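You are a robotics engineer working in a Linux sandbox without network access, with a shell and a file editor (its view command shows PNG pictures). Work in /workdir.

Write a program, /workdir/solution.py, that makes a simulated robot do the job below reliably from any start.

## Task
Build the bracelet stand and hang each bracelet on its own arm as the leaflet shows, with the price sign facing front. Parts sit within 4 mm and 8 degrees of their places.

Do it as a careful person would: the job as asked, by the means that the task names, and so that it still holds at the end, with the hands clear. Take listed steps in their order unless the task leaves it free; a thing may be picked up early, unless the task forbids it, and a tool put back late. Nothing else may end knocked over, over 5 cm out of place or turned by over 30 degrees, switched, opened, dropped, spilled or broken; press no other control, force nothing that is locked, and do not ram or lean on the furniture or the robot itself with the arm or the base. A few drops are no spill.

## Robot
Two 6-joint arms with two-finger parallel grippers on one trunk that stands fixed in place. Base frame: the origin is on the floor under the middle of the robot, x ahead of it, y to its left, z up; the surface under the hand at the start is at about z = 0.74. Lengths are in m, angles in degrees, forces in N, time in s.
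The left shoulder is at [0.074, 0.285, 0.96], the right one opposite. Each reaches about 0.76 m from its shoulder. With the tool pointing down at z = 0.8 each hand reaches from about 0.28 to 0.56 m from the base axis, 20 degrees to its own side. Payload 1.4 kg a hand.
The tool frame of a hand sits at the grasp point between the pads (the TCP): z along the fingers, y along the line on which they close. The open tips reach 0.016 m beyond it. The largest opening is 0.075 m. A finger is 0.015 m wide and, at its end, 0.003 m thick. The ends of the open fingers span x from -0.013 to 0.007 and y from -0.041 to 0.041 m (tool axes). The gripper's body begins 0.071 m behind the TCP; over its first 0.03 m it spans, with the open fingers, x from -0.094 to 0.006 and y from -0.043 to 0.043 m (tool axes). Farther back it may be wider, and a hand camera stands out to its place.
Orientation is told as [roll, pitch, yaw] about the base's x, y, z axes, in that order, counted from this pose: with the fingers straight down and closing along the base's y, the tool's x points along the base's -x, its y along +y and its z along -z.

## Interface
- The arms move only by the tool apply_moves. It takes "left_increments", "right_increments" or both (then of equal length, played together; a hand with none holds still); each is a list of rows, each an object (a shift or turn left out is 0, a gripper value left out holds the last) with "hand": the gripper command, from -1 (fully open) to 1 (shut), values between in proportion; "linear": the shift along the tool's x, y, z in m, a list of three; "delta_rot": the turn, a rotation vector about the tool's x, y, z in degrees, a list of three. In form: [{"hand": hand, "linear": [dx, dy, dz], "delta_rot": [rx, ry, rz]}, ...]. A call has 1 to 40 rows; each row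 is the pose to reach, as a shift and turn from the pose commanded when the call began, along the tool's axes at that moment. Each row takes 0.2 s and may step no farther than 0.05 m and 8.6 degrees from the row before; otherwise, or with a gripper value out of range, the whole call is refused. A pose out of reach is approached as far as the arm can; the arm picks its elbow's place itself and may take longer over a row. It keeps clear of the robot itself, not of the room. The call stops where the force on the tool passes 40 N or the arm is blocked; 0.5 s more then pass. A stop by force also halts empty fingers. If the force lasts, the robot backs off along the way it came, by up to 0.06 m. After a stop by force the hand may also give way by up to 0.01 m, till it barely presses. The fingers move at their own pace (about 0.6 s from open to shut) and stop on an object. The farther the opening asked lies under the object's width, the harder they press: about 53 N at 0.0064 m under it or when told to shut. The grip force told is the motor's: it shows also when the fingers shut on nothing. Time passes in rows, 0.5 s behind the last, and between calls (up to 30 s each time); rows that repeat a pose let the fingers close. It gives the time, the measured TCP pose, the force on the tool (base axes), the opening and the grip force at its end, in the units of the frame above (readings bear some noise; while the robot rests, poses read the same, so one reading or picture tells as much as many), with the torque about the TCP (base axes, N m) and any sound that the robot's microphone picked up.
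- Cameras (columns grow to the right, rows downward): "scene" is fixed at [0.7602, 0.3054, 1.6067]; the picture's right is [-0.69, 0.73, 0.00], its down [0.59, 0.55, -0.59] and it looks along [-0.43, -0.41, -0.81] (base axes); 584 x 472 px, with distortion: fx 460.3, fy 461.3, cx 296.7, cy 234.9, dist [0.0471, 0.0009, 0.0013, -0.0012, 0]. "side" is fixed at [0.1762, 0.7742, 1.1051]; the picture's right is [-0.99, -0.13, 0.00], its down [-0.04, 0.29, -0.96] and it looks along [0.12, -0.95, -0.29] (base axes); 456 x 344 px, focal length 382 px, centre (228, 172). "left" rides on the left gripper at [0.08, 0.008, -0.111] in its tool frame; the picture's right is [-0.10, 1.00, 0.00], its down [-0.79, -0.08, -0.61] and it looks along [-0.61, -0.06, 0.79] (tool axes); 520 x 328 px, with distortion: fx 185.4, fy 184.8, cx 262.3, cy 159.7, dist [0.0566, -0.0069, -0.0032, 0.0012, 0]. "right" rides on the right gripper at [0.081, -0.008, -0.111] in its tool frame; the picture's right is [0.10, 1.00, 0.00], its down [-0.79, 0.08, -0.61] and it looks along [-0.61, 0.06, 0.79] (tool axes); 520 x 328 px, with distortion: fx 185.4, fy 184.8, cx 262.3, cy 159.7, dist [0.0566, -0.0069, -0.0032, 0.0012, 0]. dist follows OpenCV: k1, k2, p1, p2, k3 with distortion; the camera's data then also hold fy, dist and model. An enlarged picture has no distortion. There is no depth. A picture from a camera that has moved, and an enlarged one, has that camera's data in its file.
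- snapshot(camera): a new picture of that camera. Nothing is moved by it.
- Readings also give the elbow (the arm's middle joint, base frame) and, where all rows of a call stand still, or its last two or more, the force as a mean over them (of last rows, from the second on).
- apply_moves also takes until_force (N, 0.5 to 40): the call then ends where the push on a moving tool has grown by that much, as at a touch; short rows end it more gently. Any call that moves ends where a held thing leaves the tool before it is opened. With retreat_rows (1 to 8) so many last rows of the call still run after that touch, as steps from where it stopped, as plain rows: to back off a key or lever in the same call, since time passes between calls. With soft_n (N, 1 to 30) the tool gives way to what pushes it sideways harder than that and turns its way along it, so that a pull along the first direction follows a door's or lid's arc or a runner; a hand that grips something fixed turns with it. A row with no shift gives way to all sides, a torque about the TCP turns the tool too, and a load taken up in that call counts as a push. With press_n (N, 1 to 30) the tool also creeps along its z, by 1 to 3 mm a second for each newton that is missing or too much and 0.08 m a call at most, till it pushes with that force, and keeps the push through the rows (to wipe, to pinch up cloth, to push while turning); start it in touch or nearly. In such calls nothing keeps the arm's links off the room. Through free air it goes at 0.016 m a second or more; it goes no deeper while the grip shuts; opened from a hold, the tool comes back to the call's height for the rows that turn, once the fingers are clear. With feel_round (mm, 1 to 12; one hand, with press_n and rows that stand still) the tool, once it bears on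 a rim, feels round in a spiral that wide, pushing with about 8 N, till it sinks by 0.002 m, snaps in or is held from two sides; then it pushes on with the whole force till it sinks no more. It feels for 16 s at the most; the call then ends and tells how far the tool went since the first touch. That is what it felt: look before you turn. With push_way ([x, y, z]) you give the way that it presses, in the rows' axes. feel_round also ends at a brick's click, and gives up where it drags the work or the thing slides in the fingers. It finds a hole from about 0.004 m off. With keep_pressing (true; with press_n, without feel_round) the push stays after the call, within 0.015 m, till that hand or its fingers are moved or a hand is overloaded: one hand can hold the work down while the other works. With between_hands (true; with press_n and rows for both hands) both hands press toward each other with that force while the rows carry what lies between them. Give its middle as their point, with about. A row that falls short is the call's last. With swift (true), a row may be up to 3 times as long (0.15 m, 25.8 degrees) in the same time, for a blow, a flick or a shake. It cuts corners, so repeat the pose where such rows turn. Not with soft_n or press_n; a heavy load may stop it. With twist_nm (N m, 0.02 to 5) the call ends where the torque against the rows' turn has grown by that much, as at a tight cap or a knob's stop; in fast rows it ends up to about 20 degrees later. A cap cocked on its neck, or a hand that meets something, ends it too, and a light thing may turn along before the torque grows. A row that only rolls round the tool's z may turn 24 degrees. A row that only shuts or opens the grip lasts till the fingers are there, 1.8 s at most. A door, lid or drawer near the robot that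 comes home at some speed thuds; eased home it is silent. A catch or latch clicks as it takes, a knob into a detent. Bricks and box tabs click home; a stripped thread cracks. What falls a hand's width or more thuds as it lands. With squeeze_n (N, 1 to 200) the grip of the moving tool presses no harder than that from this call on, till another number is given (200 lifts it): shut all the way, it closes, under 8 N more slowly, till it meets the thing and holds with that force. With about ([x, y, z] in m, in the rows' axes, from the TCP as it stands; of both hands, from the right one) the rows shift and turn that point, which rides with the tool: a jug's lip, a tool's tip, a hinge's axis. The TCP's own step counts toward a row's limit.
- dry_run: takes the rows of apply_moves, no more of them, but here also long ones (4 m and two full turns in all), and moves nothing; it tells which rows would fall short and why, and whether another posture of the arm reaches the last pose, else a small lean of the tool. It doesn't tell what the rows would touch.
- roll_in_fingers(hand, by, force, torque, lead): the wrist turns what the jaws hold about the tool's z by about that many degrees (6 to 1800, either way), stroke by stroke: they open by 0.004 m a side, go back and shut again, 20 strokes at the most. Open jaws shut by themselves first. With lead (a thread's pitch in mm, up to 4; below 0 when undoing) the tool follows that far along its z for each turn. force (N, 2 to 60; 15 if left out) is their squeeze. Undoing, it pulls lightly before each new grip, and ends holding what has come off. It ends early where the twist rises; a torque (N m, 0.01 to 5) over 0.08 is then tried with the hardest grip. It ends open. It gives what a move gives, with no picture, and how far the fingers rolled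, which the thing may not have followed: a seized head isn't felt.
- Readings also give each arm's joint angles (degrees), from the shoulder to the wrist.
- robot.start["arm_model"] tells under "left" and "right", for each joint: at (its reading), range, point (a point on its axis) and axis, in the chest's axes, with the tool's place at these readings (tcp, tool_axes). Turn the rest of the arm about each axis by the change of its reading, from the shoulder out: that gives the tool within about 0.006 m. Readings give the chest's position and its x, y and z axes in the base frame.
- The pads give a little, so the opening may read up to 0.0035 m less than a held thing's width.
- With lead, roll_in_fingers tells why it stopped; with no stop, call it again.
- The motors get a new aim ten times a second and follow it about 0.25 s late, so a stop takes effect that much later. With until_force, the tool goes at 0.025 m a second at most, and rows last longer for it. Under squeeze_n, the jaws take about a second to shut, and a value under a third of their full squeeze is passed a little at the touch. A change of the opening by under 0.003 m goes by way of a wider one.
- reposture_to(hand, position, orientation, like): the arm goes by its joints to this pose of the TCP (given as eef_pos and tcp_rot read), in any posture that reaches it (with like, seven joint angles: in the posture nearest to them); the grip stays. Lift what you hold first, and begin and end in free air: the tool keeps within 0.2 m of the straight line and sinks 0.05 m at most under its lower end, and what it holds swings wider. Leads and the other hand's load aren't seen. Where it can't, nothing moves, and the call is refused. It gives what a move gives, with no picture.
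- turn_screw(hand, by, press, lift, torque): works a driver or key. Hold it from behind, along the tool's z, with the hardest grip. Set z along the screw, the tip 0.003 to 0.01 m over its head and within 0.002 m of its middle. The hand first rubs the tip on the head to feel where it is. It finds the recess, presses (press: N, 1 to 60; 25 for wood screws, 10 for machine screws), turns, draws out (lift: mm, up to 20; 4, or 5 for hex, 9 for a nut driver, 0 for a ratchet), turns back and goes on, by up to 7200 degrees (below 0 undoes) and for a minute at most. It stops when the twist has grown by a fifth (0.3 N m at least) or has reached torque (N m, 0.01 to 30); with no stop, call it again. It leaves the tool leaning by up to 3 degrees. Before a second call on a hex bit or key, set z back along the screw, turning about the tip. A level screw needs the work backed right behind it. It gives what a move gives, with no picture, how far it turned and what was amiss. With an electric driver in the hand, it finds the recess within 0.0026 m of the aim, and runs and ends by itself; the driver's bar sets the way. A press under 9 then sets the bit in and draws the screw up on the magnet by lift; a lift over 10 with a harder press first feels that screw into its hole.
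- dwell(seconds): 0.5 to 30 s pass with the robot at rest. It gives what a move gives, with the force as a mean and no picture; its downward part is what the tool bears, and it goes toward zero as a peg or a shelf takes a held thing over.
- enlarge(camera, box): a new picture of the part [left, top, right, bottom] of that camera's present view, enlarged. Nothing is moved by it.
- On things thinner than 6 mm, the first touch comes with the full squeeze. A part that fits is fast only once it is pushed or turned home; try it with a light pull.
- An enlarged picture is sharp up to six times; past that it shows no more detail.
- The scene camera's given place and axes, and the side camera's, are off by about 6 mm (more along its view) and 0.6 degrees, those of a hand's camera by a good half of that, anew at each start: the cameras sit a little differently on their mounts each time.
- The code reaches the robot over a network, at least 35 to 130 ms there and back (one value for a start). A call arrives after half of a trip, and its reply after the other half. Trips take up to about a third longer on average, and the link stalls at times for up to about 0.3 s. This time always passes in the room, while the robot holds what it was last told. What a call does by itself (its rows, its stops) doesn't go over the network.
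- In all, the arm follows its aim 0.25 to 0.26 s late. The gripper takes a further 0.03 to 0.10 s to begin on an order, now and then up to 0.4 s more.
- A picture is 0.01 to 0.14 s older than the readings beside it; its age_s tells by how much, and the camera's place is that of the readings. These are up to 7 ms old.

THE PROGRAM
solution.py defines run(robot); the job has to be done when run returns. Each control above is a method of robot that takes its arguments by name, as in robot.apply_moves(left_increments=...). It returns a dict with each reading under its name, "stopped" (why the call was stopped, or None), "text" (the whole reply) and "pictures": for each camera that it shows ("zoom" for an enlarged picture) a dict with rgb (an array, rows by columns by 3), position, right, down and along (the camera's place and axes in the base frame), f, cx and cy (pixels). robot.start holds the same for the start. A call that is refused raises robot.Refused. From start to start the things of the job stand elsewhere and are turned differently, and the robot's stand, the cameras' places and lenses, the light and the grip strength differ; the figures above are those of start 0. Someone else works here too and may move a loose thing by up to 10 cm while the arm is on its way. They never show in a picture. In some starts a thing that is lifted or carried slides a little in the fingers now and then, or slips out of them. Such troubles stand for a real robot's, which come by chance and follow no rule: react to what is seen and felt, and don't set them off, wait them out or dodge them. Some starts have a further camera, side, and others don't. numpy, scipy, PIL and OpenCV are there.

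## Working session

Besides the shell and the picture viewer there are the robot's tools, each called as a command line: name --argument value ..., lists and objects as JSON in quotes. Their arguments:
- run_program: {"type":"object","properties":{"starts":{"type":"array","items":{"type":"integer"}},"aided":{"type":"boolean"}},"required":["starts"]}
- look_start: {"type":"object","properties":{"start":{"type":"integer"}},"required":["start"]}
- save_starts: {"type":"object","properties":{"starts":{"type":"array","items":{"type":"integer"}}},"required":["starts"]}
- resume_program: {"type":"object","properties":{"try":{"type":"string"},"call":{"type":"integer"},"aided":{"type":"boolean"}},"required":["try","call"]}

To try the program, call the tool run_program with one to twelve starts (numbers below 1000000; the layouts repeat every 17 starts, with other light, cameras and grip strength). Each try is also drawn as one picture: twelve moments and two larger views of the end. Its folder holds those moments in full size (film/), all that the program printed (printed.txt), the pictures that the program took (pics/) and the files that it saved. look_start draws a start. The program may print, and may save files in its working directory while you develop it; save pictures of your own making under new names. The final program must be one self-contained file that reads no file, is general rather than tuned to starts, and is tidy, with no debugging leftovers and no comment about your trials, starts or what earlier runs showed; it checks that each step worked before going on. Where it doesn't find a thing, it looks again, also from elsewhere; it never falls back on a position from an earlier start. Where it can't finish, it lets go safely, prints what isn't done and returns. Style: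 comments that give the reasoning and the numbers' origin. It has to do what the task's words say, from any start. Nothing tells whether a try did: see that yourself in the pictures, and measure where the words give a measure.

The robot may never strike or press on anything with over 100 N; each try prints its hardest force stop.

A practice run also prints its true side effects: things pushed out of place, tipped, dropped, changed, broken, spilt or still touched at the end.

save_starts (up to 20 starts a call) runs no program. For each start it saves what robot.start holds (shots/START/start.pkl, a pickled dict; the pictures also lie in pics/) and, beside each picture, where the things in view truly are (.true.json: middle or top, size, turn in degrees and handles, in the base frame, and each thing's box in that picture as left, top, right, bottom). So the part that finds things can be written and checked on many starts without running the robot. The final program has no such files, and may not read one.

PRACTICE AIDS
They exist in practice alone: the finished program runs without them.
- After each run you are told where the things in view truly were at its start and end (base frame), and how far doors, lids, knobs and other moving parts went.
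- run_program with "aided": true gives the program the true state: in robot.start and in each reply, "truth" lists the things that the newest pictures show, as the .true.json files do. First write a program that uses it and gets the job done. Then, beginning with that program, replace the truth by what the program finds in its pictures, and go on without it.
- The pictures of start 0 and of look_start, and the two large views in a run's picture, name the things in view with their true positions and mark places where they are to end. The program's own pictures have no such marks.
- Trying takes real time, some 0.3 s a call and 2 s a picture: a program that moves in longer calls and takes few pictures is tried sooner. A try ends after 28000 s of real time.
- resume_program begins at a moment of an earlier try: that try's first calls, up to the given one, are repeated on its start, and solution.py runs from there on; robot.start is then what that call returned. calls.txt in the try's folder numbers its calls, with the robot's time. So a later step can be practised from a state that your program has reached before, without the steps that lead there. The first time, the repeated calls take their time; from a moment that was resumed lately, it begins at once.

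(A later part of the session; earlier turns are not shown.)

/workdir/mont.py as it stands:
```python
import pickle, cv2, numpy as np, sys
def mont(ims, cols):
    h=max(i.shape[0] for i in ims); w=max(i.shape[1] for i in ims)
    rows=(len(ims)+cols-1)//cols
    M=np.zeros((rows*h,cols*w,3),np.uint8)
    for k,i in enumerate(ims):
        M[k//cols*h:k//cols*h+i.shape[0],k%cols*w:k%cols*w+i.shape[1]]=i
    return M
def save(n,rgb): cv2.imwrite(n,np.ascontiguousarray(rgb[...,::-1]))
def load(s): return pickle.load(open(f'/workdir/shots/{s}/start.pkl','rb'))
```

View /workdir/v/a.png

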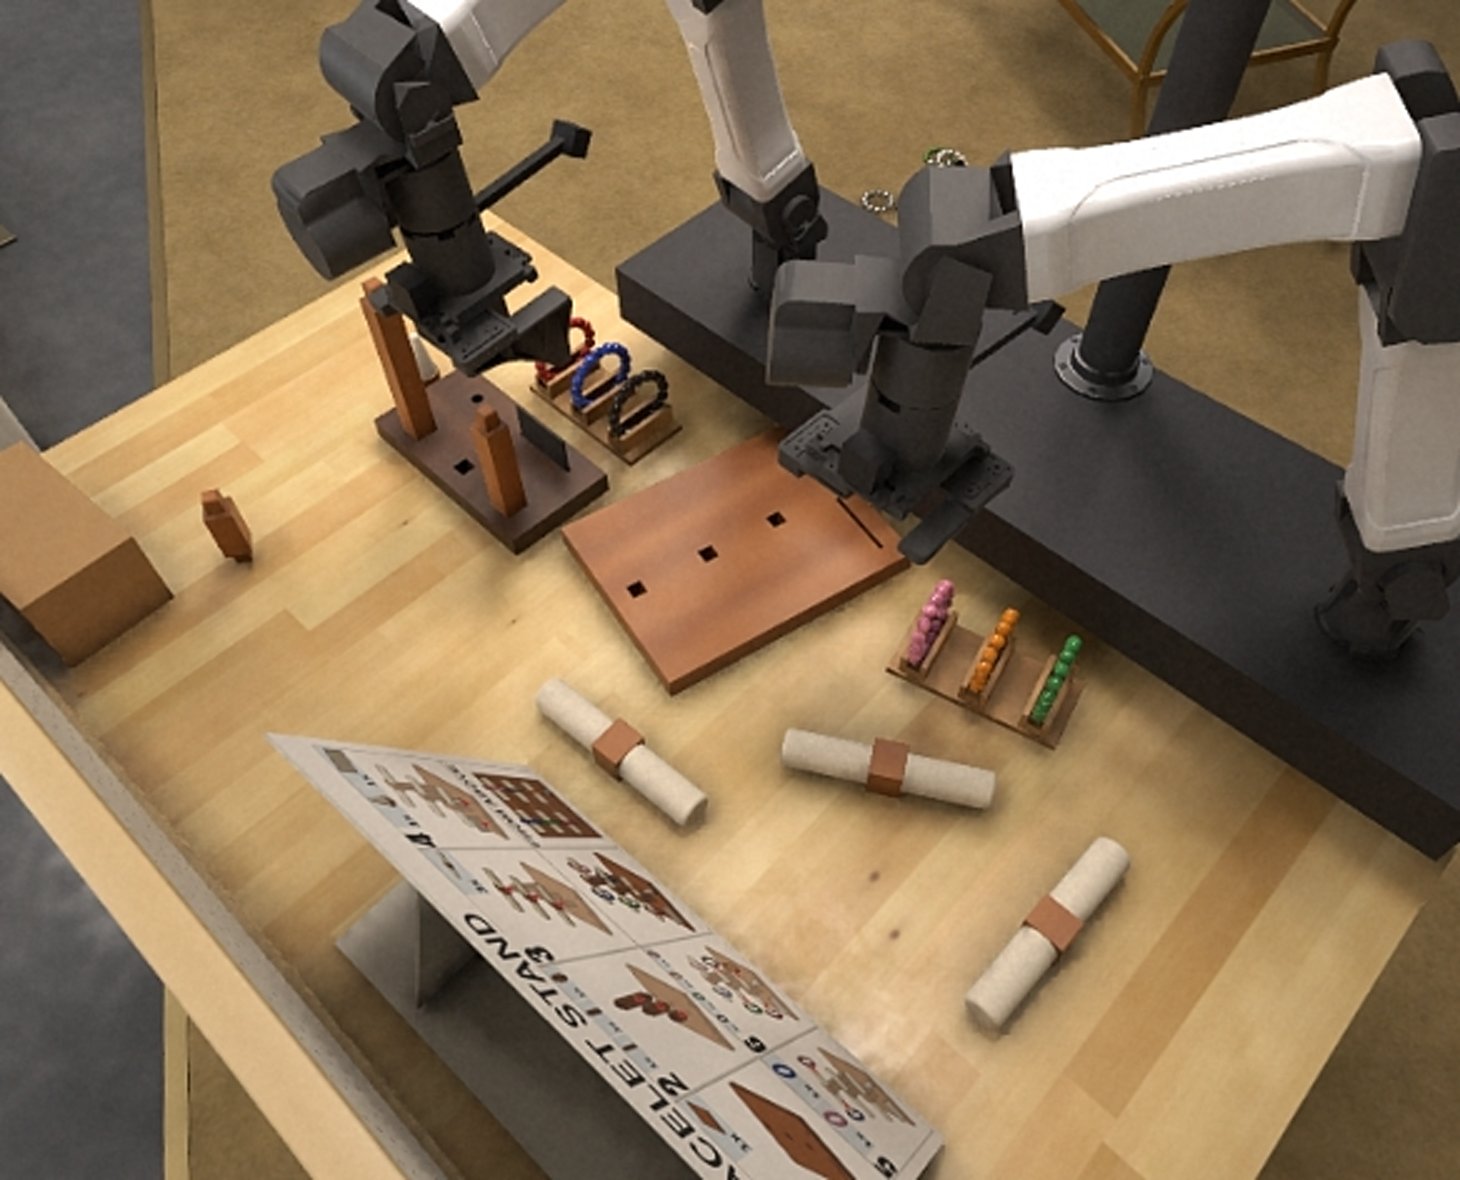

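View /workdir/v/b.png

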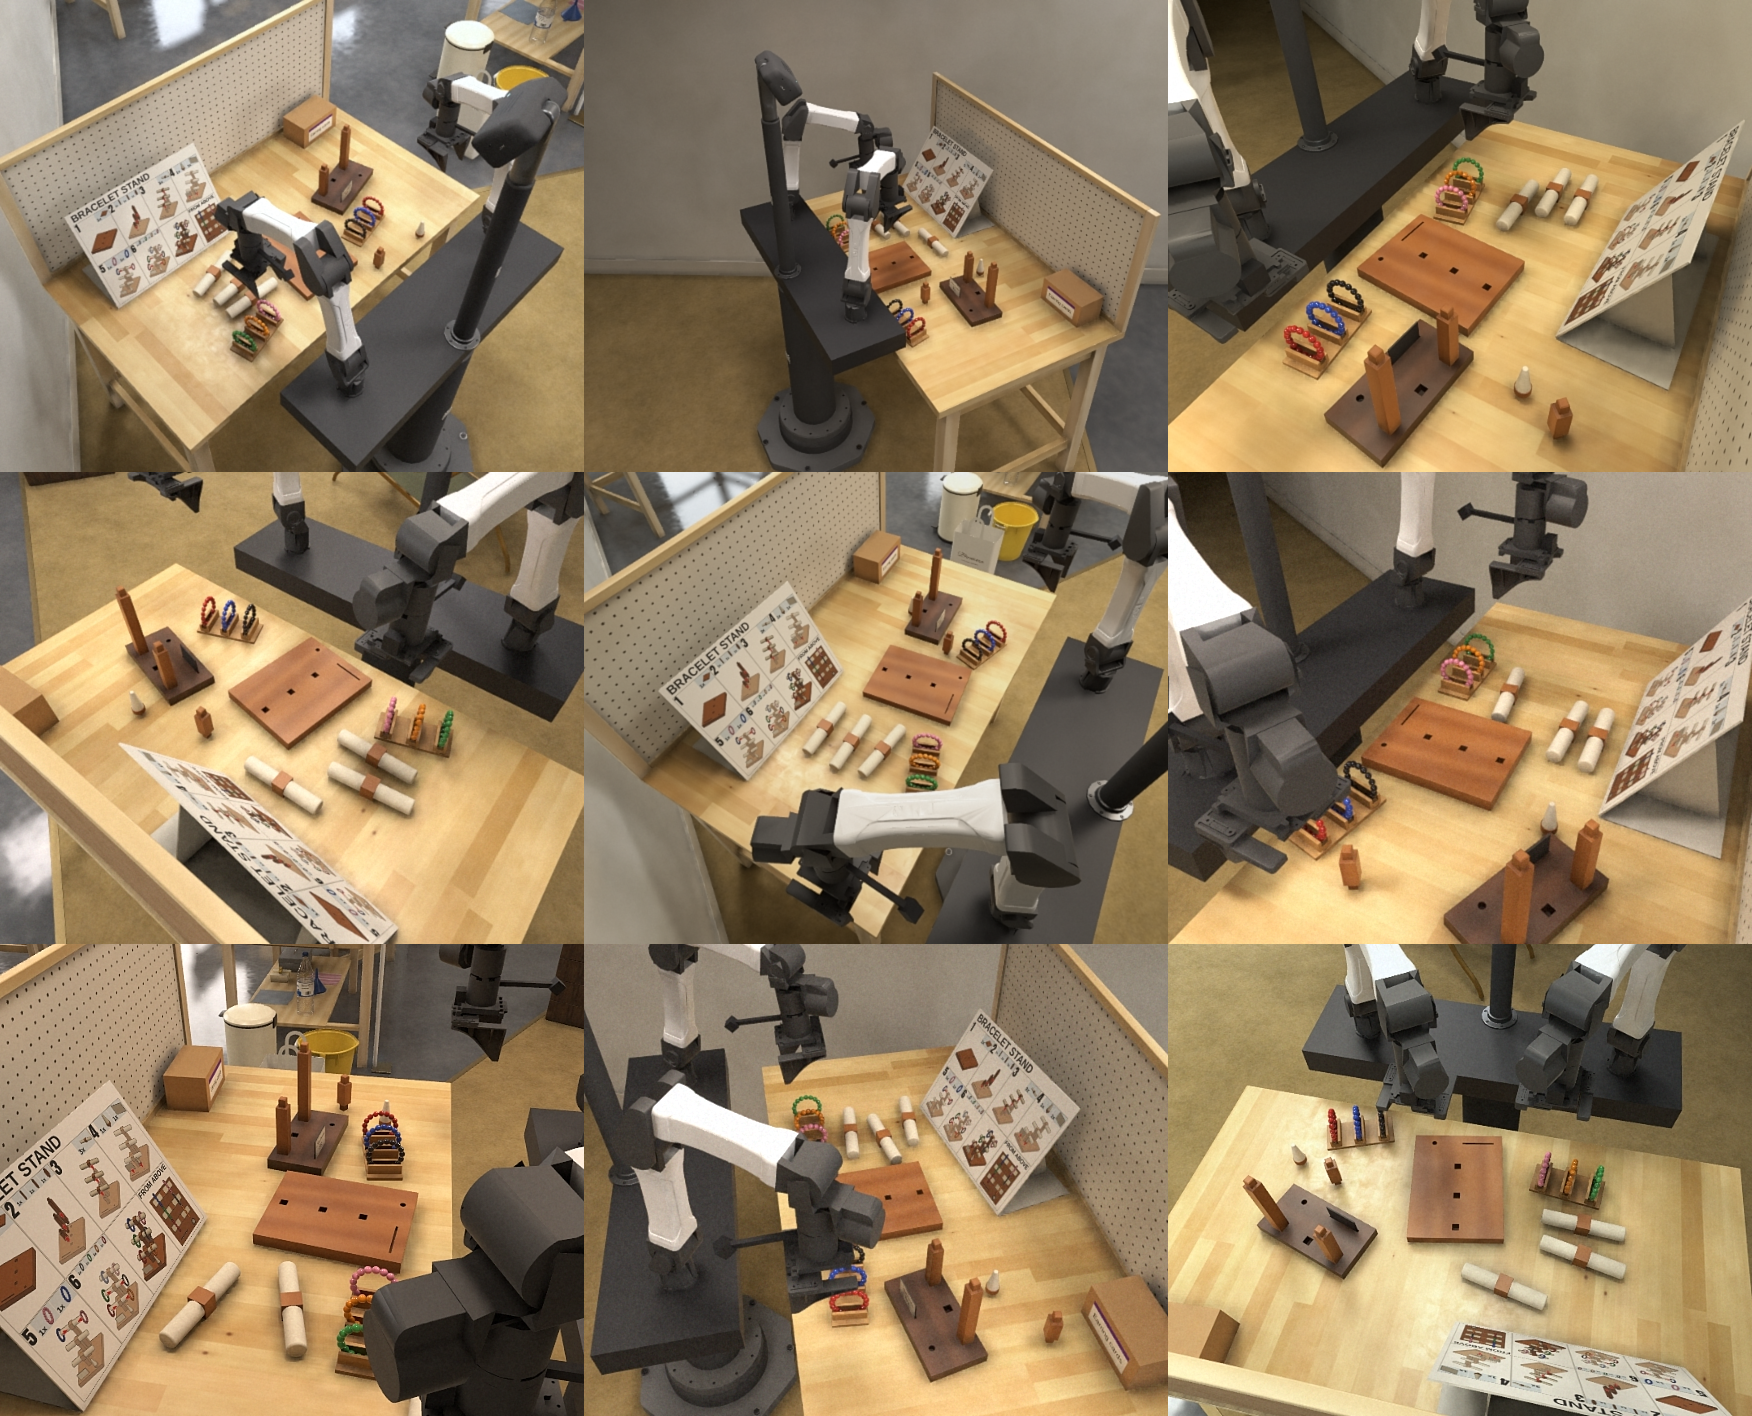

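View /workdir/v/c.png

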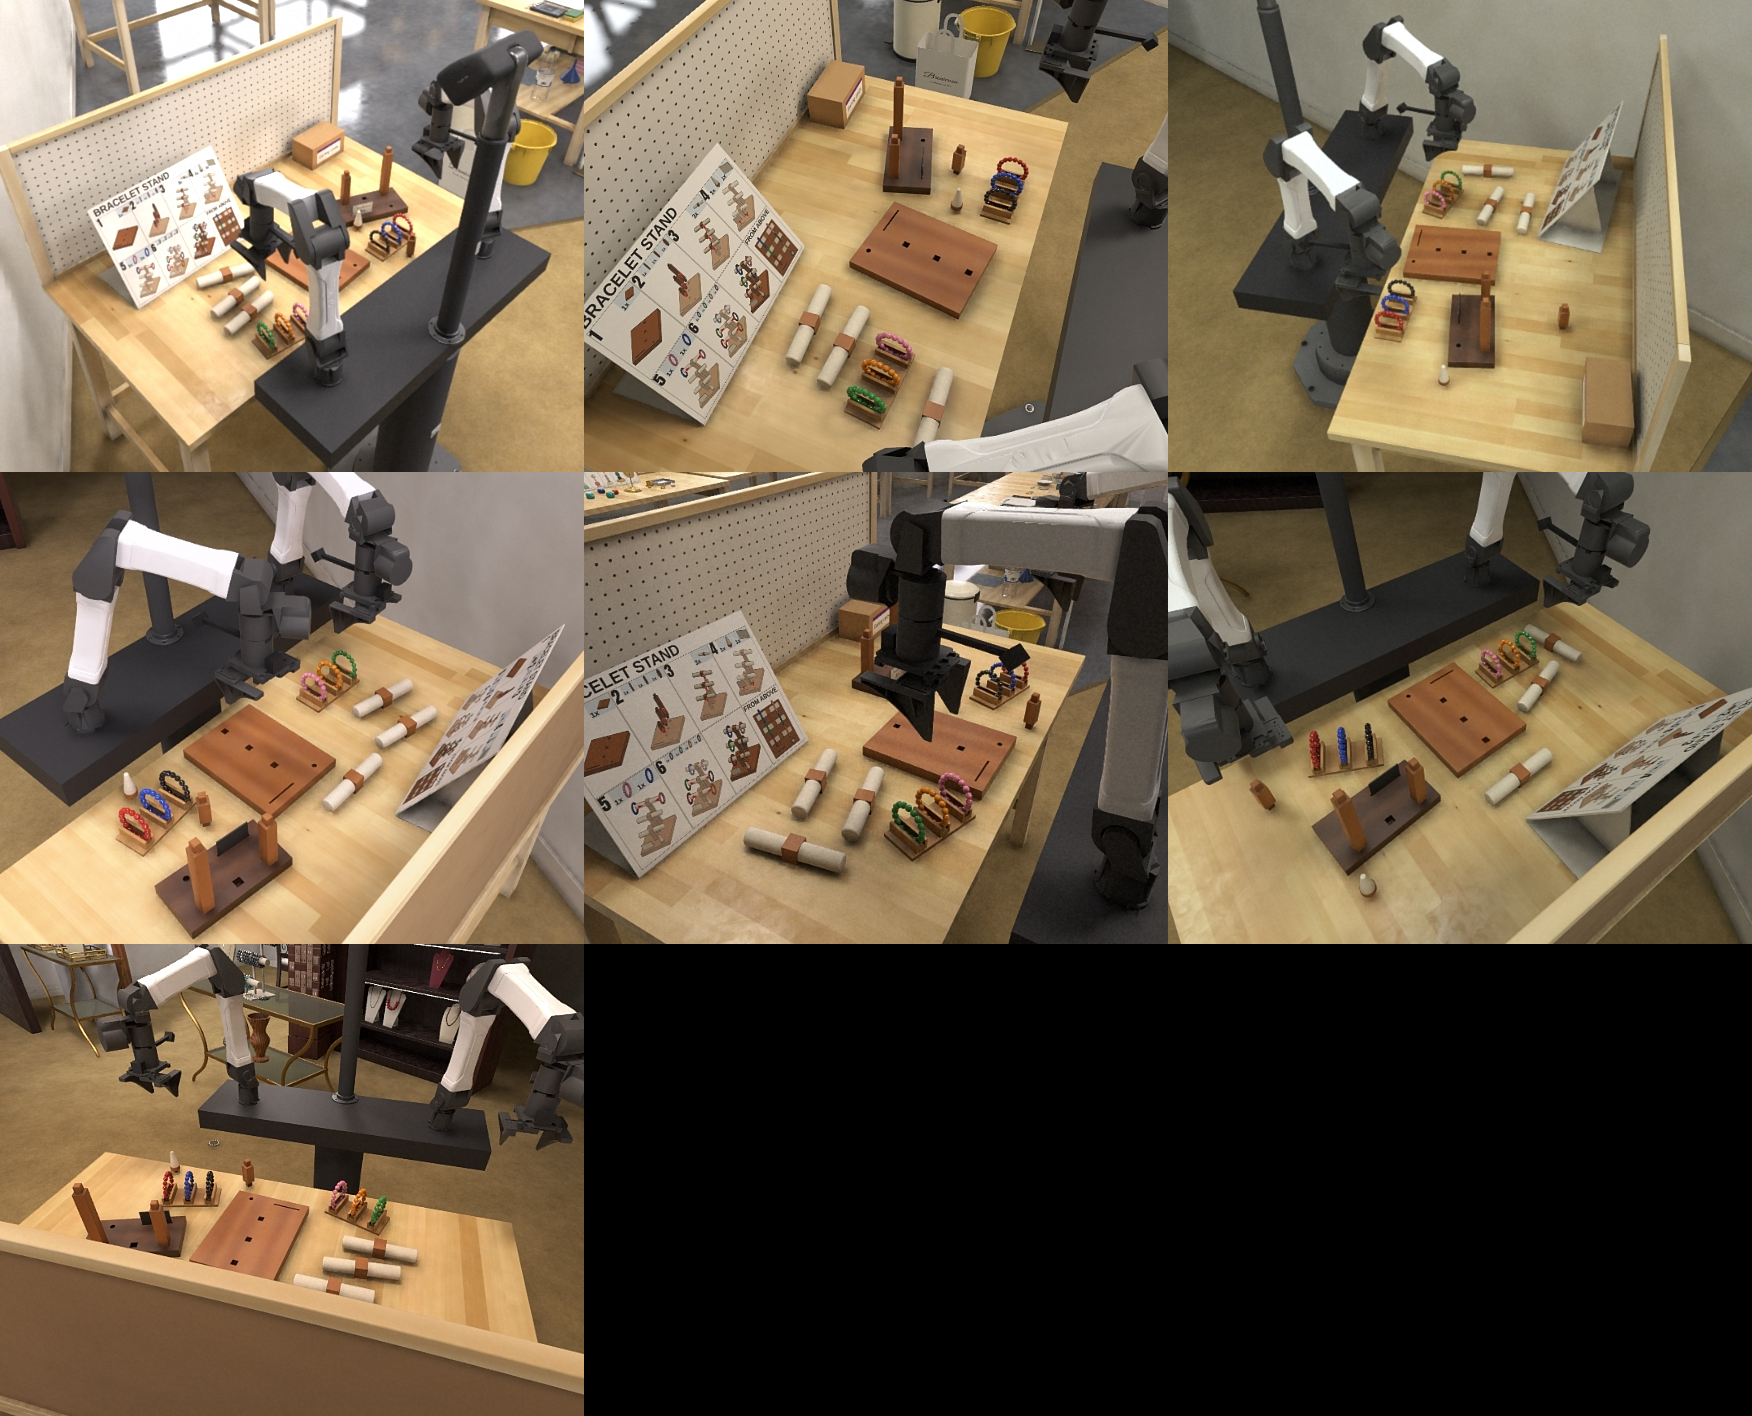

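```bash
cd /workdir; cat > truths.py <<'E'
import json,glob
def truth(s):
    T={}
    for f in sorted(glob.glob(f'/workdir/shots/{s}/pics/*.true.json')):
        for t in json.load(open(f))['things']:
            T[(t['name'],tuple(t['centre']))]=t
    return list(T.values())
if __name__=='__main__':
    import collections
    by=collections.defaultdict(list)
    for s in range(17):
        for t in truth(s): by[t['name']].append((s,t['centre'],t['yaw'],t['size'],{k:v for k,v in t.items() if k not in('name','centre','yaw','size','box','foot_top_z')}))
    for n,l in by.items():
        print(n,l[0][3],l[0][4])
        if 'stone' in n and 'orange' not in n and 'blue' not in n: continue
        print('  ','; '.join(f'{s}:({c[0]:.3f},{c[1]:.3f},{c[2]:.3f}) {y:.0f}' for s,c,y,_,_ in l))
E
python3 truths.py
python3 -c "
from mont import *
for s in range(17):
    d=load(s); print(s,d['left_eef_pos'],d['left_tcp_rot'],d['right_eef_pos'],d['right_tcp_rot'],d['chest position'],list(d['pictures']), d['pictures']['scene']['position'], d['pictures']['scene']['f'], d['pictures']['left']['f'], d['pictures']['left']['rgb'].shape)
"
cat > solution.py <<'E'
import numpy as np, cv2
def run(robot):
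    for i,box in enumerate([[60,140,240,310],[60,195,150,280],[110,165,200,250],[140,140,230,225],[90,230,180,315],[140,200,230,285]]):
        r=robot.enlarge(camera='scene',box=box)
        p=r['pictures']['zoom']
        print({k:(v if k!='rgb' else v.shape) for k,v in p.items()})
        print(r['text'])
E
```

```text
stand base [0.2, 0.26, 0.026] {'tilt': 0}
   0:(0.278,-0.158,0.753) -104; 1:(0.476,0.041,0.753) 87; 2:(0.311,-0.024,0.753) -90; 3:(0.349,-0.124,0.753) -96; 4:(0.373,-0.040,0.753) -98; 5:(0.476,-0.159,0.753) -83; 6:(0.317,-0.002,0.753) -89; 7:(0.506,-0.150,0.753) -96; 8:(0.466,-0.098,0.753) -88; 9:(0.388,-0.011,0.753) -79; 10:(0.423,-0.020,0.753) -86; 11:(0.467,-0.113,0.753) 82; 12:(0.418,-0.097,0.753) -86; 13:(0.327,-0.083,0.753) 88; 14:(0.428,0.013,0.753) -91; 15:(0.333,0.029,0.753) -87; 16:(0.533,-0.117,0.753) -94
short post [0.024, 0.024, 0.09] {'tilt': 0}
   0:(0.593,-0.492,0.785) 150; 1:(0.292,-0.088,0.785) 7; 2:(0.347,-0.238,0.785) -173; 3:(0.666,-0.324,0.785) -137; 4:(0.592,-0.120,0.785) 94; 5:(0.460,-0.317,0.785) -179; 6:(0.324,-0.321,0.785) -62; 7:(0.550,-0.567,0.785) 143; 8:(0.725,-0.495,0.785) 77; 9:(0.426,-0.277,0.785) 124; 10:(0.250,-0.251,0.785) -147; 11:(0.477,-0.401,0.785) -10; 12:(0.750,-0.299,0.785) 102; 13:(0.357,-0.271,0.785) -35; 14:(0.289,-0.167,0.785) 82; 15:(0.295,-0.398,0.785) 15; 16:(0.340,-0.203,0.785) -34
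linen bracelet bar [0.172, 0.033, 0.033] {'tilt': 0}
   0:(0.361,0.088,0.756) -60; 0:(0.381,0.259,0.756) -1; 0:(0.498,-0.082,0.756) 93; 1:(0.464,0.258,0.756) -93; 1:(0.527,0.256,0.756) 93; 1:(0.606,0.280,0.756) -75; 2:(0.398,0.225,0.756) -86; 2:(0.539,0.028,0.756) 93; 2:(0.471,0.207,0.756) 96; 3:(0.399,0.131,0.756) -90; 3:(0.451,0.212,0.756) 92; 3:(0.517,0.218,0.756) -88; 4:(0.423,0.193,0.756) -88; 4:(0.492,0.222,0.756) -82; 4:(0.591,0.087,0.756) -88; 5:(0.450,0.086,0.756) -97; 5:(0.534,0.106,0.756) -88; 5:(0.617,0.105,0.756) -89; 6:(0.560,0.147,0.756) 92; 6:(0.353,0.204,0.756) -82; 6:(0.503,0.147,0.756) -91; 7:(0.547,0.079,0.756) -74; 7:(0.342,0.185,0.756) 84; 7:(0.686,0.097,0.756) 71; 8:(0.452,0.151,0.756) -96; 8:(0.529,0.113,0.756) -80; 8:(0.606,0.168,0.756) 85; 9:(0.426,0.267,0.756) -93; 9:(0.497,0.271,0.756) -101; 9:(0.591,0.128,0.756) 79; 10:(0.397,0.252,0.756) -84; 10:(0.466,0.242,0.756) -84; 10:(0.552,0.208,0.756) 70; 11:(0.339,0.211,0.756) -89; 11:(0.539,0.147,0.756) -93; 11:(0.623,0.129,0.756) 94; 12:(0.488,0.134,0.756) -101; 12:(0.449,0.310,0.756) -175; 12:(0.603,0.119,0.756) -93; 13:(0.521,-0.009,0.756) -91; 13:(0.422,0.247,0.756) 77; 13:(0.518,0.200,0.756) -103; 14:(0.479,0.239,0.756) -76; 14:(0.587,0.237,0.756) 105; 14:(0.521,0.391,0.756) -170; 15:(0.381,0.245,0.756) -70; 15:(0.545,0.038,0.756) 93; 15:(0.287,0.379,0.756) -170; 16:(0.500,0.184,0.756) -90; 16:(0.569,0.150,0.756) -84; 16:(0.641,0.103,0.756) -89
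medium post [0.024, 0.024, 0.144] {'tilt': 0}
   0:(0.394,-0.343,0.818) -91; 1:(0.602,-0.174,0.818) -75; 2:(0.522,-0.231,0.818) -93; 3:(0.469,-0.301,0.818) -97; 4:(0.553,-0.271,0.818) -103; 5:(0.590,-0.361,0.818) -86; 6:(0.628,-0.180,0.818) -112; 7:(0.644,-0.330,0.818) -97; 8:(0.536,-0.337,0.818) -79; 9:(0.604,-0.212,0.818) -108; 10:(0.540,-0.276,0.818) -113; 11:(0.613,-0.311,0.818) -73; 12:(0.543,-0.280,0.818) -81; 13:(0.517,-0.264,0.818) -99; 14:(0.699,-0.146,0.818) -91; 15:(0.468,-0.158,0.818) -84; 16:(0.623,-0.303,0.818) -70
tall post [0.024, 0.024, 0.199] {'tilt': 0}
   0:(0.390,-0.483,0.846) -91; 1:(0.638,-0.309,0.846) -75; 2:(0.514,-0.371,0.846) -93; 3:(0.451,-0.440,0.846) -97; 4:(0.521,-0.407,0.846) -103; 5:(0.601,-0.501,0.846) -86; 6:(0.574,-0.309,0.846) -112; 7:(0.627,-0.469,0.846) -97; 8:(0.562,-0.475,0.846) -79; 9:(0.561,-0.345,0.846) -108; 10:(0.485,-0.404,0.846) -113; 11:(0.654,-0.445,0.846) -73; 12:(0.565,-0.419,0.846) -81; 13:(0.495,-0.403,0.846) -99; 14:(0.697,-0.286,0.846) -91; 15:(0.483,-0.297,0.846) -84; 16:(0.671,-0.435,0.846) -70
red stone bracelet [0.011, 0.08, 0.08] {'tilt': 2}
orange stone bracelet [0.011, 0.08, 0.08] {'tilt': 2}
   0:(0.228,0.093,0.786) -77; 1:(0.372,0.323,0.786) -77; 2:(0.246,0.222,0.786) -89; 3:(0.268,0.095,0.786) -80; 4:(0.319,0.223,0.786) -70; 5:(0.336,0.080,0.786) -70; 6:(0.240,0.239,0.786) -90; 7:(0.427,0.101,0.786) -92; 8:(0.352,0.177,0.786) -91; 9:(0.331,0.227,0.786) -96; 10:(0.280,0.235,0.786) -98; 11:(0.448,0.187,0.786) -94; 12:(0.334,0.145,0.786) -105; 13:(0.296,0.202,0.786) -93; 14:(0.356,0.222,0.786) -111; 15:(0.275,0.236,0.786) -90; 16:(0.384,0.116,0.786) -108
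green stone bracelet [0.011, 0.08, 0.08] {'tilt': 2}
black stone bracelet [0.011, 0.08, 0.08] {'tilt': 2}
blue stone bracelet [0.011, 0.08, 0.08] {'tilt': 2}
   0:(0.232,-0.389,0.786) -91; 1:(0.428,-0.176,0.786) -78; 2:(0.224,-0.315,0.786) -78; 3:(0.255,-0.347,0.786) -87; 4:(0.315,-0.316,0.786) -68; 5:(0.370,-0.378,0.786) -108; 6:(0.226,-0.225,0.786) -101; 7:(0.445,-0.374,0.786) -80; 8:(0.367,-0.315,0.786) -96; 9:(0.287,-0.269,0.786) -69; 10:(0.325,-0.249,0.786) -89; 11:(0.348,-0.358,0.786) -91; 12:(0.314,-0.346,0.786) -91; 13:(0.278,-0.324,0.786) -84; 14:(0.394,-0.278,0.786) -106; 15:(0.281,-0.224,0.786) -116; 16:(0.436,-0.334,0.786) -74
pink stone bracelet [0.011, 0.08, 0.08] {'tilt': 2}
bracelet price sign [0.07, 0.003, 0.05] {'tilt': 0}
   0:(0.325,-0.372,0.779) -91; 1:(0.544,-0.220,0.779) -75; 2:(0.452,-0.257,0.779) -93; 3:(0.398,-0.322,0.779) -97; 4:(0.480,-0.284,0.779) -103; 5:(0.525,-0.396,0.779) -86; 6:(0.553,-0.181,0.779) -112; 7:(0.573,-0.351,0.779) -97; 8:(0.475,-0.379,0.779) -79; 9:(0.530,-0.219,0.779) -108; 10:(0.466,-0.276,0.779) -113; 11:(0.556,-0.359,0.779) -73; 12:(0.480,-0.321,0.779) -81; 13:(0.445,-0.283,0.779) -99; 14:(0.630,-0.175,0.779) -91; 15:(0.403,-0.195,0.779) -84; 16:(0.569,-0.355,0.779) -70
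ring cone [0.028, 0.028, 0.072] {'tilt': 0}
   0:(0.336,-0.548,0.776) 177; 1:(0.280,-0.269,0.776) 105; 2:(0.596,-0.202,0.776) 135; 3:(0.595,-0.289,0.776) -142; 4:(0.640,-0.279,0.776) 77; 5:(0.635,-0.418,0.776) 85; 6:(0.551,-0.098,0.776) -109; 7:(0.448,-0.498,0.776) -129; 8:(0.652,-0.372,0.776) -80; 9:(0.394,-0.374,0.776) -26; 10:(0.441,-0.231,0.776) 105; 11:(0.443,-0.280,0.776) 98; 12:(0.484,-0.525,0.776) -177; 13:(0.193,-0.320,0.776) 113; 14:(0.464,-0.152,0.776) -134; 15:(0.559,-0.321,0.776) 145; 16:(0.336,-0.435,0.776) 98
bracelet holder [0.156, 0.072, 0.029] {'tilt': 0}
   0:(0.228,0.091,0.754) -77; 1:(0.372,0.322,0.754) -77; 2:(0.246,0.221,0.754) -89; 3:(0.268,0.094,0.754) -80; 4:(0.319,0.222,0.754) -70; 5:(0.369,-0.379,0.754) -108; 6:(0.240,0.238,0.754) -90; 7:(0.446,-0.375,0.754) -80; 8:(0.352,0.176,0.754) -91; 9:(0.331,0.226,0.754) -96; 10:(0.280,0.233,0.754) -98; 11:(0.348,-0.359,0.754) -91; 12:(0.333,0.144,0.754) -105; 13:(0.296,0.200,0.754) -93; 14:(0.394,-0.279,0.754) -106; 15:(0.275,0.235,0.754) -90; 16:(0.436,-0.335,0.754) -74
0 [0.2721, 0.0262, 0.9626] [0.3, -0.5, -0.8] [0.3454, -0.3282, 0.9617] [0.5, -0.1, 1.2] [-0.0001, 0.0001, 0.9599] ['scene', 'right', 'left', 'side'] [0.7602 0.3054 1.6067] 460.3 185.4 (328, 520, 3)
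1 [0.3508, 0.2894, 0.9632] [-0.7, -0.2, -0.3] [0.2979, -0.4007, 0.9585] [-0.3, 1.3, -0.6] [0.0, -0.0001, 0.9601] ['scene', 'right', 'left', 'side'] [-0.3571  0.8916  2.2467] 634.6 185.4 (328, 520, 3)
2 [0.3263, 0.2265, 0.9609] [0.4, -0.3, -0.3] [0.2617, -0.0812, 1.0002] [-0.3, -0.5, 0.9] [0.0, -0.0001, 0.9599] ['scene', 'right', 'left', 'side'] [-0.5246 -1.6084  2.1985] 634.6 185.4 (328, 520, 3)
3 [0.3211, 0.0835, 0.963] [-0.6, 0.2, -0.7] [0.2518, -0.4746, 0.9597] [0.0, 0.5, -0.9] [0.0001, 0.0001, 0.96] ['scene', 'right', 'left', 'side'] [ 0.7151 -0.7007  1.4537] 501.8 185.4 (328, 520, 3)
4 [0.3489, 0.1869, 0.9621] [0.4, -0.3, -0.8] [0.2742, -0.4495, 1.0206] [-0.9, 0.4, -0.8] [0.0, 0.0, 0.9598] ['scene', 'right', 'left', 'side'] [0.9323 0.4041 1.5428] 469.4 185.4 (328, 520, 3)
5 [0.284, 0.4307, 0.9601] [0.0, 0.6, 0.8] [0.2374, -0.4889, 0.9849] [0.0, 0.5, -0.7] [-0.0001, -0.0, 0.96] ['scene', 'right', 'left', 'side'] [0.1671 0.5412 1.675 ] 413.3 185.4 (328, 520, 3)
6 [0.3156, 0.2402, 0.9863] [0.6, -0.1, -0.3] [0.2898, -0.421, 0.9604] [0.4, 1.2, -0.8] [-0.0, -0.0001, 0.9599] ['scene', 'right', 'left', 'side'] [ 0.7028 -0.7014  1.4775] 566.2 185.4 (328, 520, 3)
7 [0.2773, 0.4377, 1.0073] [-0.2, 0.7, 0.7] [0.2468, -0.4855, 0.9606] [0.1, 0.5, -0.7] [0.0, 0.0002, 0.96] ['scene', 'right', 'left', 'side'] [0.4103 0.748  1.4906] 634.6 185.4 (328, 520, 3)
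8 [0.3079, 0.1301, 0.9946] [-0.2, -0.3, -0.9] [0.265, -0.4655, 1.0002] [-0.1, 0.0, -0.9] [-0.0002, -0.0001, 0.96] ['scene', 'right', 'left', 'side'] [ 0.2762 -1.0615  1.8203] 634.6 185.4 (328, 520, 3)
9 [0.2942, 0.1601, 0.9857] [0.5, -0.3, -0.8] [0.3225, -0.0842, 0.9622] [0.1, -0.3, 1.0] [-0.0001, 0.0001, 0.9601] ['scene', 'right', 'left', 'side'] [0.9382 0.1287 1.6954] 498.1 185.4 (328, 520, 3)
10 [0.3228, 0.2262, 0.96] [-0.6, 0.3, -0.3] [0.2798, -0.4315, 0.9572] [-0.3, 1.4, -0.6] [-0.0002, -0.0, 0.9601] ['scene', 'right', 'left', 'side'] [-0.5214  0.955   2.0487] 634.6 185.4 (328, 520, 3)
11 [0.2614, 0.4583, 0.9597] [-0.2, 1.5, 0.7] [0.262, -0.4661, 1.007] [-0.3, 0.4, -0.9] [-0.0001, -0.0001, 0.96] ['scene', 'right', 'left', 'side'] [0.2895 0.5539 1.678 ] 531.6 185.4 (328, 520, 3)
12 [0.311, 0.1132, 0.9637] [-0.7, 0.3, -1.0] [0.2575, -0.4663, 0.9865] [0.2, 1.0, -0.7] [-0.0001, -0.0001, 0.96] ['scene', 'right', 'left', 'side'] [ 0.7133 -1.3826  2.0523] 634.6 185.4 (328, 520, 3)
13 [0.3348, 0.2076, 0.9629] [-0.7, 0.1, -0.3] [0.3137, -0.1067, 0.9629] [0.9, 0.3, 0.8] [-0.0, 0.0001, 0.9601] ['scene', 'right', 'left', 'side'] [ 0.9863 -0.7486  1.7478] 634.6 185.4 (328, 520, 3)
14 [0.3301, 0.2862, 1.0188] [0.8, -0.2, -0.3] [0.2948, -0.4059, 0.9611] [0.2, 1.1, -0.6] [-0.0, 0.0, 0.9603] ['scene', 'right', 'left', 'side'] [0.1193 0.8466 1.4097] 524.6 185.4 (328, 520, 3)
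15 [0.3336, 0.3171, 0.9612] [-0.4, 0.0, -1.1] [0.3059, -0.3795, 0.9578] [0.1, 1.4, -0.7] [0.0, -0.0001, 0.96] ['scene', 'right', 'left', 'side'] [ 0.8877 -0.3603  1.5602] 454.4 185.4 (328, 520, 3)
16 [0.2722, 0.4486, 0.9619] [-0.2, 0.9, 0.7] [0.2514, -0.4749, 0.9611] [-0.2, 0.6, -0.7] [0.0001, -0.0001, 0.9598] ['scene', 'right', 'left', 'side'] [1.1934 0.171  1.4723] 407.5 185.4 (328, 520, 3)
```

run_program --starts '[1]'

```text
start 1: the program ran to its end; ended at 1 s after 6 calls; force stops 0; side effects: none; picture: runs/002_start1/film.png
truly, at the start (base frame, m): stand base middle [0.476, 0.041, 0.753], turned 87.0 degrees; short post middle [0.292, -0.088, 0.785], turned 7.0 degrees; linen bracelet bar middle [0.464, 0.258, 0.756], turned -93.0 degrees; medium post middle [0.602, -0.174, 0.818], turned -75.0 degrees; linen bracelet bar middle [0.527, 0.256, 0.756], turned 93.0 degrees; tall post middle [0.638, -0.309, 0.846], turned -75.0 degrees; linen bracelet bar middle [0.606, 0.28, 0.756], turned -75.0 degrees; red stone bracelet middle [0.439, -0.23, 0.786], turned -78.0 degrees; orange stone bracelet middle [0.372, 0.323, 0.786], turned -77.0 degrees; green stone bracelet middle [0.359, 0.377, 0.786], turned -77.0 degrees; black stone bracelet middle [0.417, -0.122, 0.786], turned -78.0 degrees; blue stone bracelet middle [0.428, -0.176, 0.786], turned -78.0 degrees; pink stone bracelet middle [0.385, 0.267, 0.786], turned -77.0 degrees; bracelet price sign middle [0.544, -0.22, 0.779], turned -75.0 degrees; ring cone middle [0.28, -0.269, 0.776], turned 105.0 degrees; bracelet holder middle [0.372, 0.322, 0.754], turned -77.0 degrees
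truly, at the end (base frame, m): stand base middle [0.476, 0.041, 0.753], turned 87.0 degrees; short post middle [0.292, -0.088, 0.785], turned 7.0 degrees; linen bracelet bar middle [0.464, 0.258, 0.756], turned -93.0 degrees; medium post middle [0.602, -0.174, 0.818], turned -75.0 degrees; linen bracelet bar middle [0.527, 0.256, 0.756], turned 93.0 degrees; tall post middle [0.638, -0.309, 0.846], turned -75.0 degrees; linen bracelet bar middle [0.606, 0.28, 0.756], turned -75.0 degrees; red stone bracelet middle [0.439, -0.23, 0.786], turned -78.0 degrees; orange stone bracelet middle [0.372, 0.323, 0.786], turned -77.0 degrees; green stone bracelet middle [0.359, 0.377, 0.786], turned -77.0 degrees; black stone bracelet middle [0.417, -0.122, 0.786], turned -78.0 degrees; blue stone bracelet middle [0.428, -0.176, 0.786], turned -78.0 degrees; pink stone bracelet middle [0.385, 0.267, 0.786], turned -77.0 degrees; bracelet price sign middle [0.544, -0.22, 0.779], turned -75.0 degrees; ring cone middle [0.28, -0.269, 0.776], turned 105.0 degrees; bracelet holder middle [0.372, 0.322, 0.754], turned -77.0 degrees
{'position': array([-0.3571,  0.8916,  2.2467]), 'right': array([-0.6887, -0.7251,  0.    ]), 'down': array([-0.5533,  0.5255, -0.6463]), 'along': array([ 0.4686, -0.4451, -0.7631]), 'f': 1778.6, 'cx': 700.3, 'cy': 265.1, 'age_s': 0.03, 'rgb': (475, 584, 3)}
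2.80 times; it has an f, cx and cy of its own
{'position': array([-0.3571,  0.8916,  2.2467]), 'right': array([-0.6887, -0.7251,  0.    ]), 'down': array([-0.5533,  0.5255, -0.6463]), 'along': array([ 0.4686, -0.4451, -0.7631]), 'f': 3563.9, 'cx': 1361.8, 'cy': 223.2, 'age_s': 0.046, 'rgb': (475, 584, 3)}
5.62 times; it has an f, cx and cy of its own
{'position': array([-0.3571,  0.8916,  2.2467]), 'right': array([-0.6887, -0.7251,  0.    ]), 'down': array([-0.5533,  0.5255, -0.6463]), 'along': array([ 0.4686, -0.4451, -0.7631]), 'f': 3560.5, 'cx': 1083.7, 'cy': 390.6, 'age_s': 0.039, 'rgb': (475, 584, 3)}
5.61 times; it has an f, cx and cy of its own
{'position': array([-0.3571,  0.8916,  2.2467]), 'right': array([-0.6887, -0.7251,  0.    ]), 'down': array([-0.5533,  0.5255, -0.6463]), 'along': array([ 0.4686, -0.4451, -0.7631]), 'f': 3557.1, 'cx': 916.0, 'cy': 530.3, 'age_s': 0.045, 'rgb': (475, 584, 3)}
5.61 times; it has an f, cx and cy of its own
{'position': array([-0.3571,  0.8916,  2.2467]), 'right': array([-0.6887, -0.7251,  0.    ]), 'down': array([-0.5533,  0.5255, -0.6463]), 'along': array([ 0.4686, -0.4451, -0.7631]), 'f': 3563.9, 'cx': 1195.4, 'cy': 27.7, 'age_s': 0.017, 'rgb': (475, 584, 3)}
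5.62 times; it has an f, cx and cy of its own
{'position': array([-0.3571,  0.8916,  2.2467]), 'right': array([-0.6887, -0.7251,  0.    ]), 'down': array([-0.5533,  0.5255, -0.6463]), 'along': array([ 0.4686, -0.4451, -0.7631]), 'f': 3557.1, 'cx': 916.3, 'cy': 195.1, 'age_s': 0.044, 'rgb': (475, 584, 3)}
5.61 times; it has an f, cx and cy of its own
```

```bash
cd /workdir; ls -R runs | head -60; cat runs/002_start1/calls.txt
```

```text
runs:
002_start1

runs/002_start1:
calls.txt
film
film.png
pics
printed.txt
solution.py

runs/002_start1/film:
00_0s.png
01_0s.png
02_0s.png
03_0s.png
04_0s.png
05_0s.png
06_1s.png
07_1s.png
08_1s.png
09_1s.png
10_1s.png
11_1s.png

runs/002_start1/pics:
000_left.json
000_left.png
000_right.json
000_right.png
000_scene.json
000_scene.png
000_side.json
000_side.png
001_zoom.json
001_zoom.png
002_zoom.json
002_zoom.png
003_zoom.json
003_zoom.png
004_zoom.json
004_zoom.png
005_zoom.json
005_zoom.png
006_zoom.json
006_zoom.png
1 0.1 s enlarge
2 0.2 s enlarge
3 0.4 s enlarge
4 0.6 s enlarge
5 0.7 s enlarge
6 0.8 s enlarge
```

```bash
cd /workdir; python3 -c "
from mont import *
ims=[cv2.imread(f'runs/002_start1/pics/00{i}_zoom.png')[...,::-1] for i in range(1,7)]
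save('v/a.png',mont(ims,3))"
```

```text
(no output)
```

View /workdir/v/a.png

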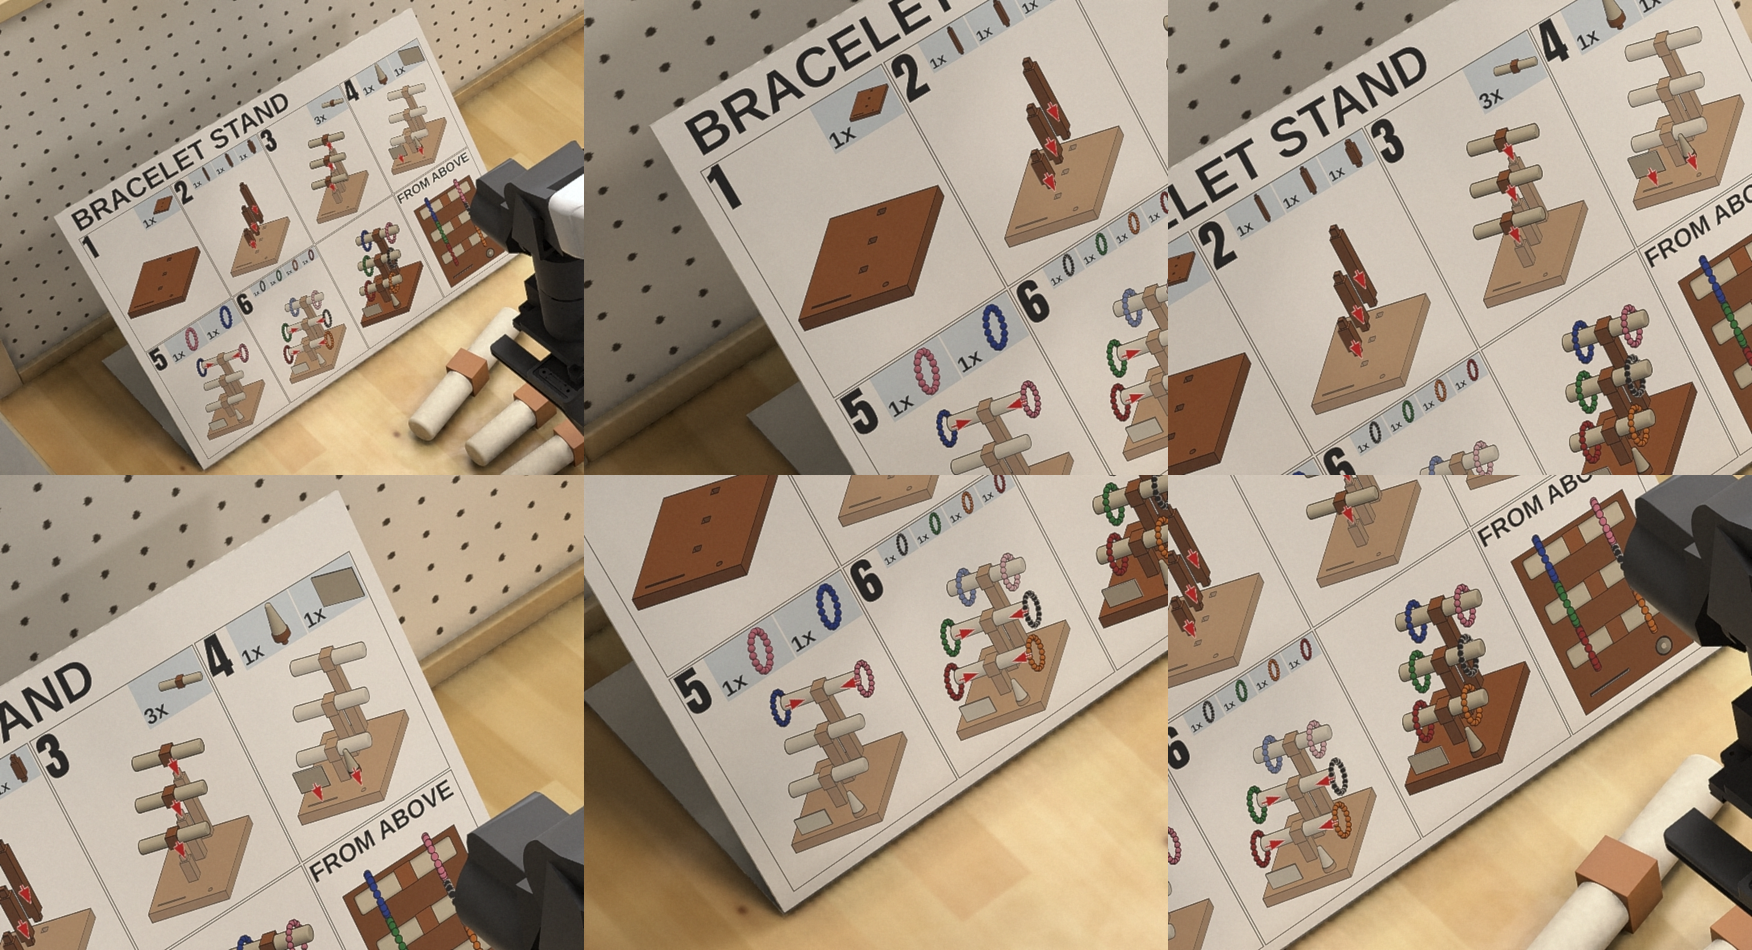

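View /workdir/runs/002_start1/film.png

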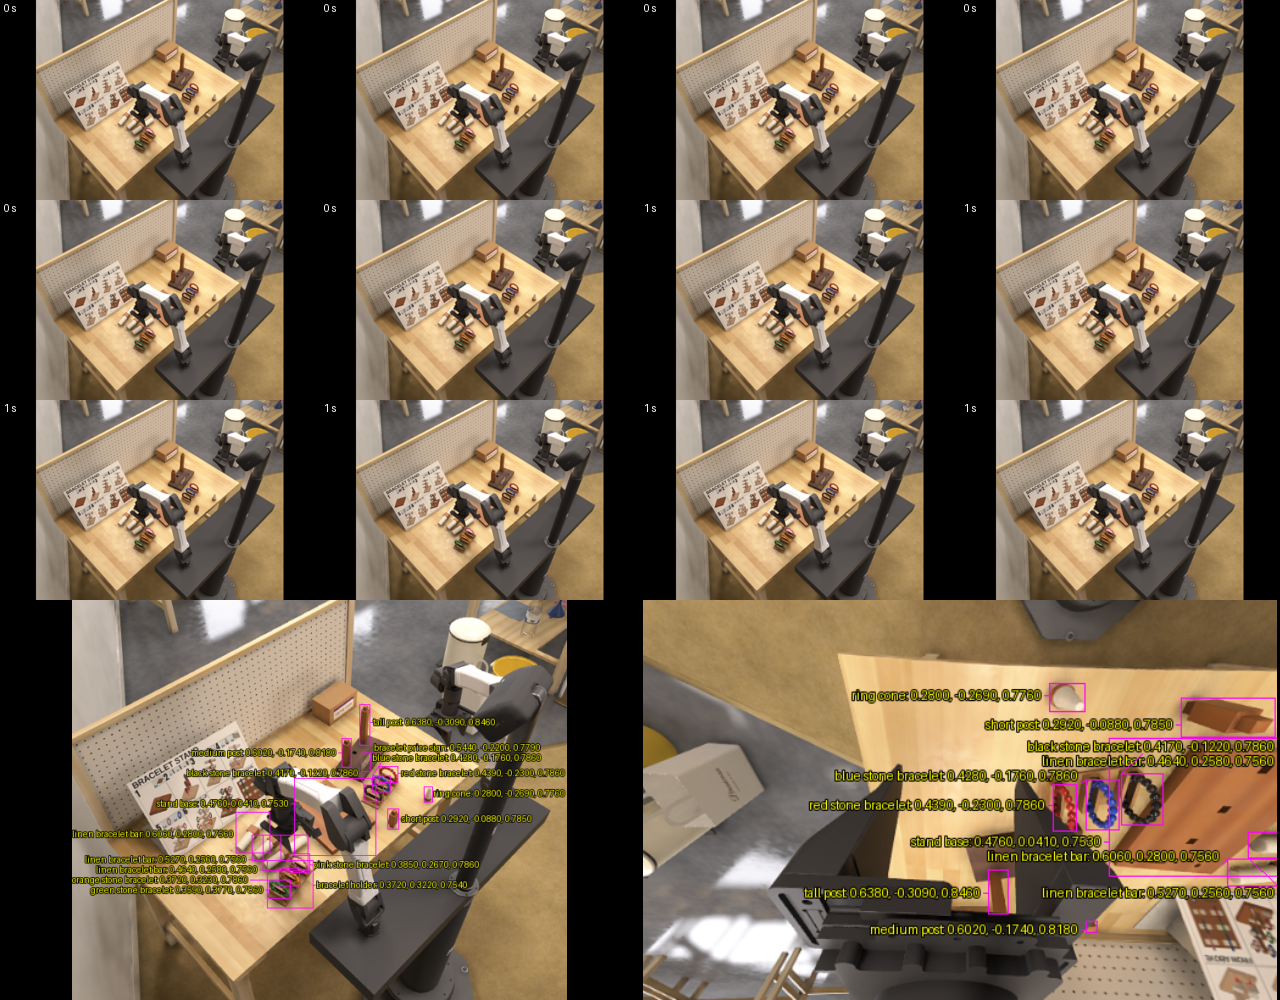

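```bash
cd /workdir; python3 -c "
from mont import *
save('v/b.png',mont([load(s)['pictures']['side']['rgb'] for s in range(0,16)],4))
for s in range(17):
    p=load(s)['pictures']['side']; print(s,p['position'],p['along'],p['f'])
"
```

```text
0 [0.1762 0.7742 1.1051] [ 0.1223 -0.9498 -0.2878] 382.4
1 [0.1258 0.9808 1.0908] [ 0.3896 -0.8888 -0.2414] 392.2
2 [0.0184 0.9006 1.0883] [ 0.3935 -0.8957 -0.2069] 381.9
3 [-0.8925 -1.6038  1.787 ] [ 0.5999  0.6752 -0.4292] 472.6
4 [-0.8372 -1.1888  1.426 ] [ 0.6809  0.6644 -0.3082] 472.6
5 [ 0.922  -0.7697  1.2736] [-0.5525  0.6801 -0.4819] 378.8
6 [0.1514 0.8598 1.1072] [ 0.2039 -0.9445 -0.2575] 351.1
7 [-0.0959 -1.2763  1.1314] [ 0.4786  0.8562 -0.1945] 472.6
8 [ 0.3681 -1.0328  1.21  ] [ 0.1845  0.9141 -0.3611] 472.6
9 [ 0.1256 -0.8628  1.2389] [ 0.3748  0.8236 -0.4257] 472.6
10 [0.2211 0.9249 1.1   ] [ 0.2792 -0.9282 -0.246 ] 472.6
11 [-1.0947  1.4074  1.5898] [ 0.6968 -0.6474 -0.3088] 472.6
12 [-0.3961 -0.9987  1.4512] [ 0.5916  0.6764 -0.4387] 472.6
13 [ 0.0698 -0.8555  1.2487] [ 0.3177  0.8408 -0.4382] 459.5
14 [-0.0723 -0.7972  1.1363] [ 0.533   0.8011 -0.2723] 424.4
15 [0.1378 0.8861 1.0954] [ 0.2514 -0.9241 -0.2879] 378.8
16 [-0.122  -0.7683  1.0852] [ 0.6515  0.7174 -0.2468] 372.9
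```

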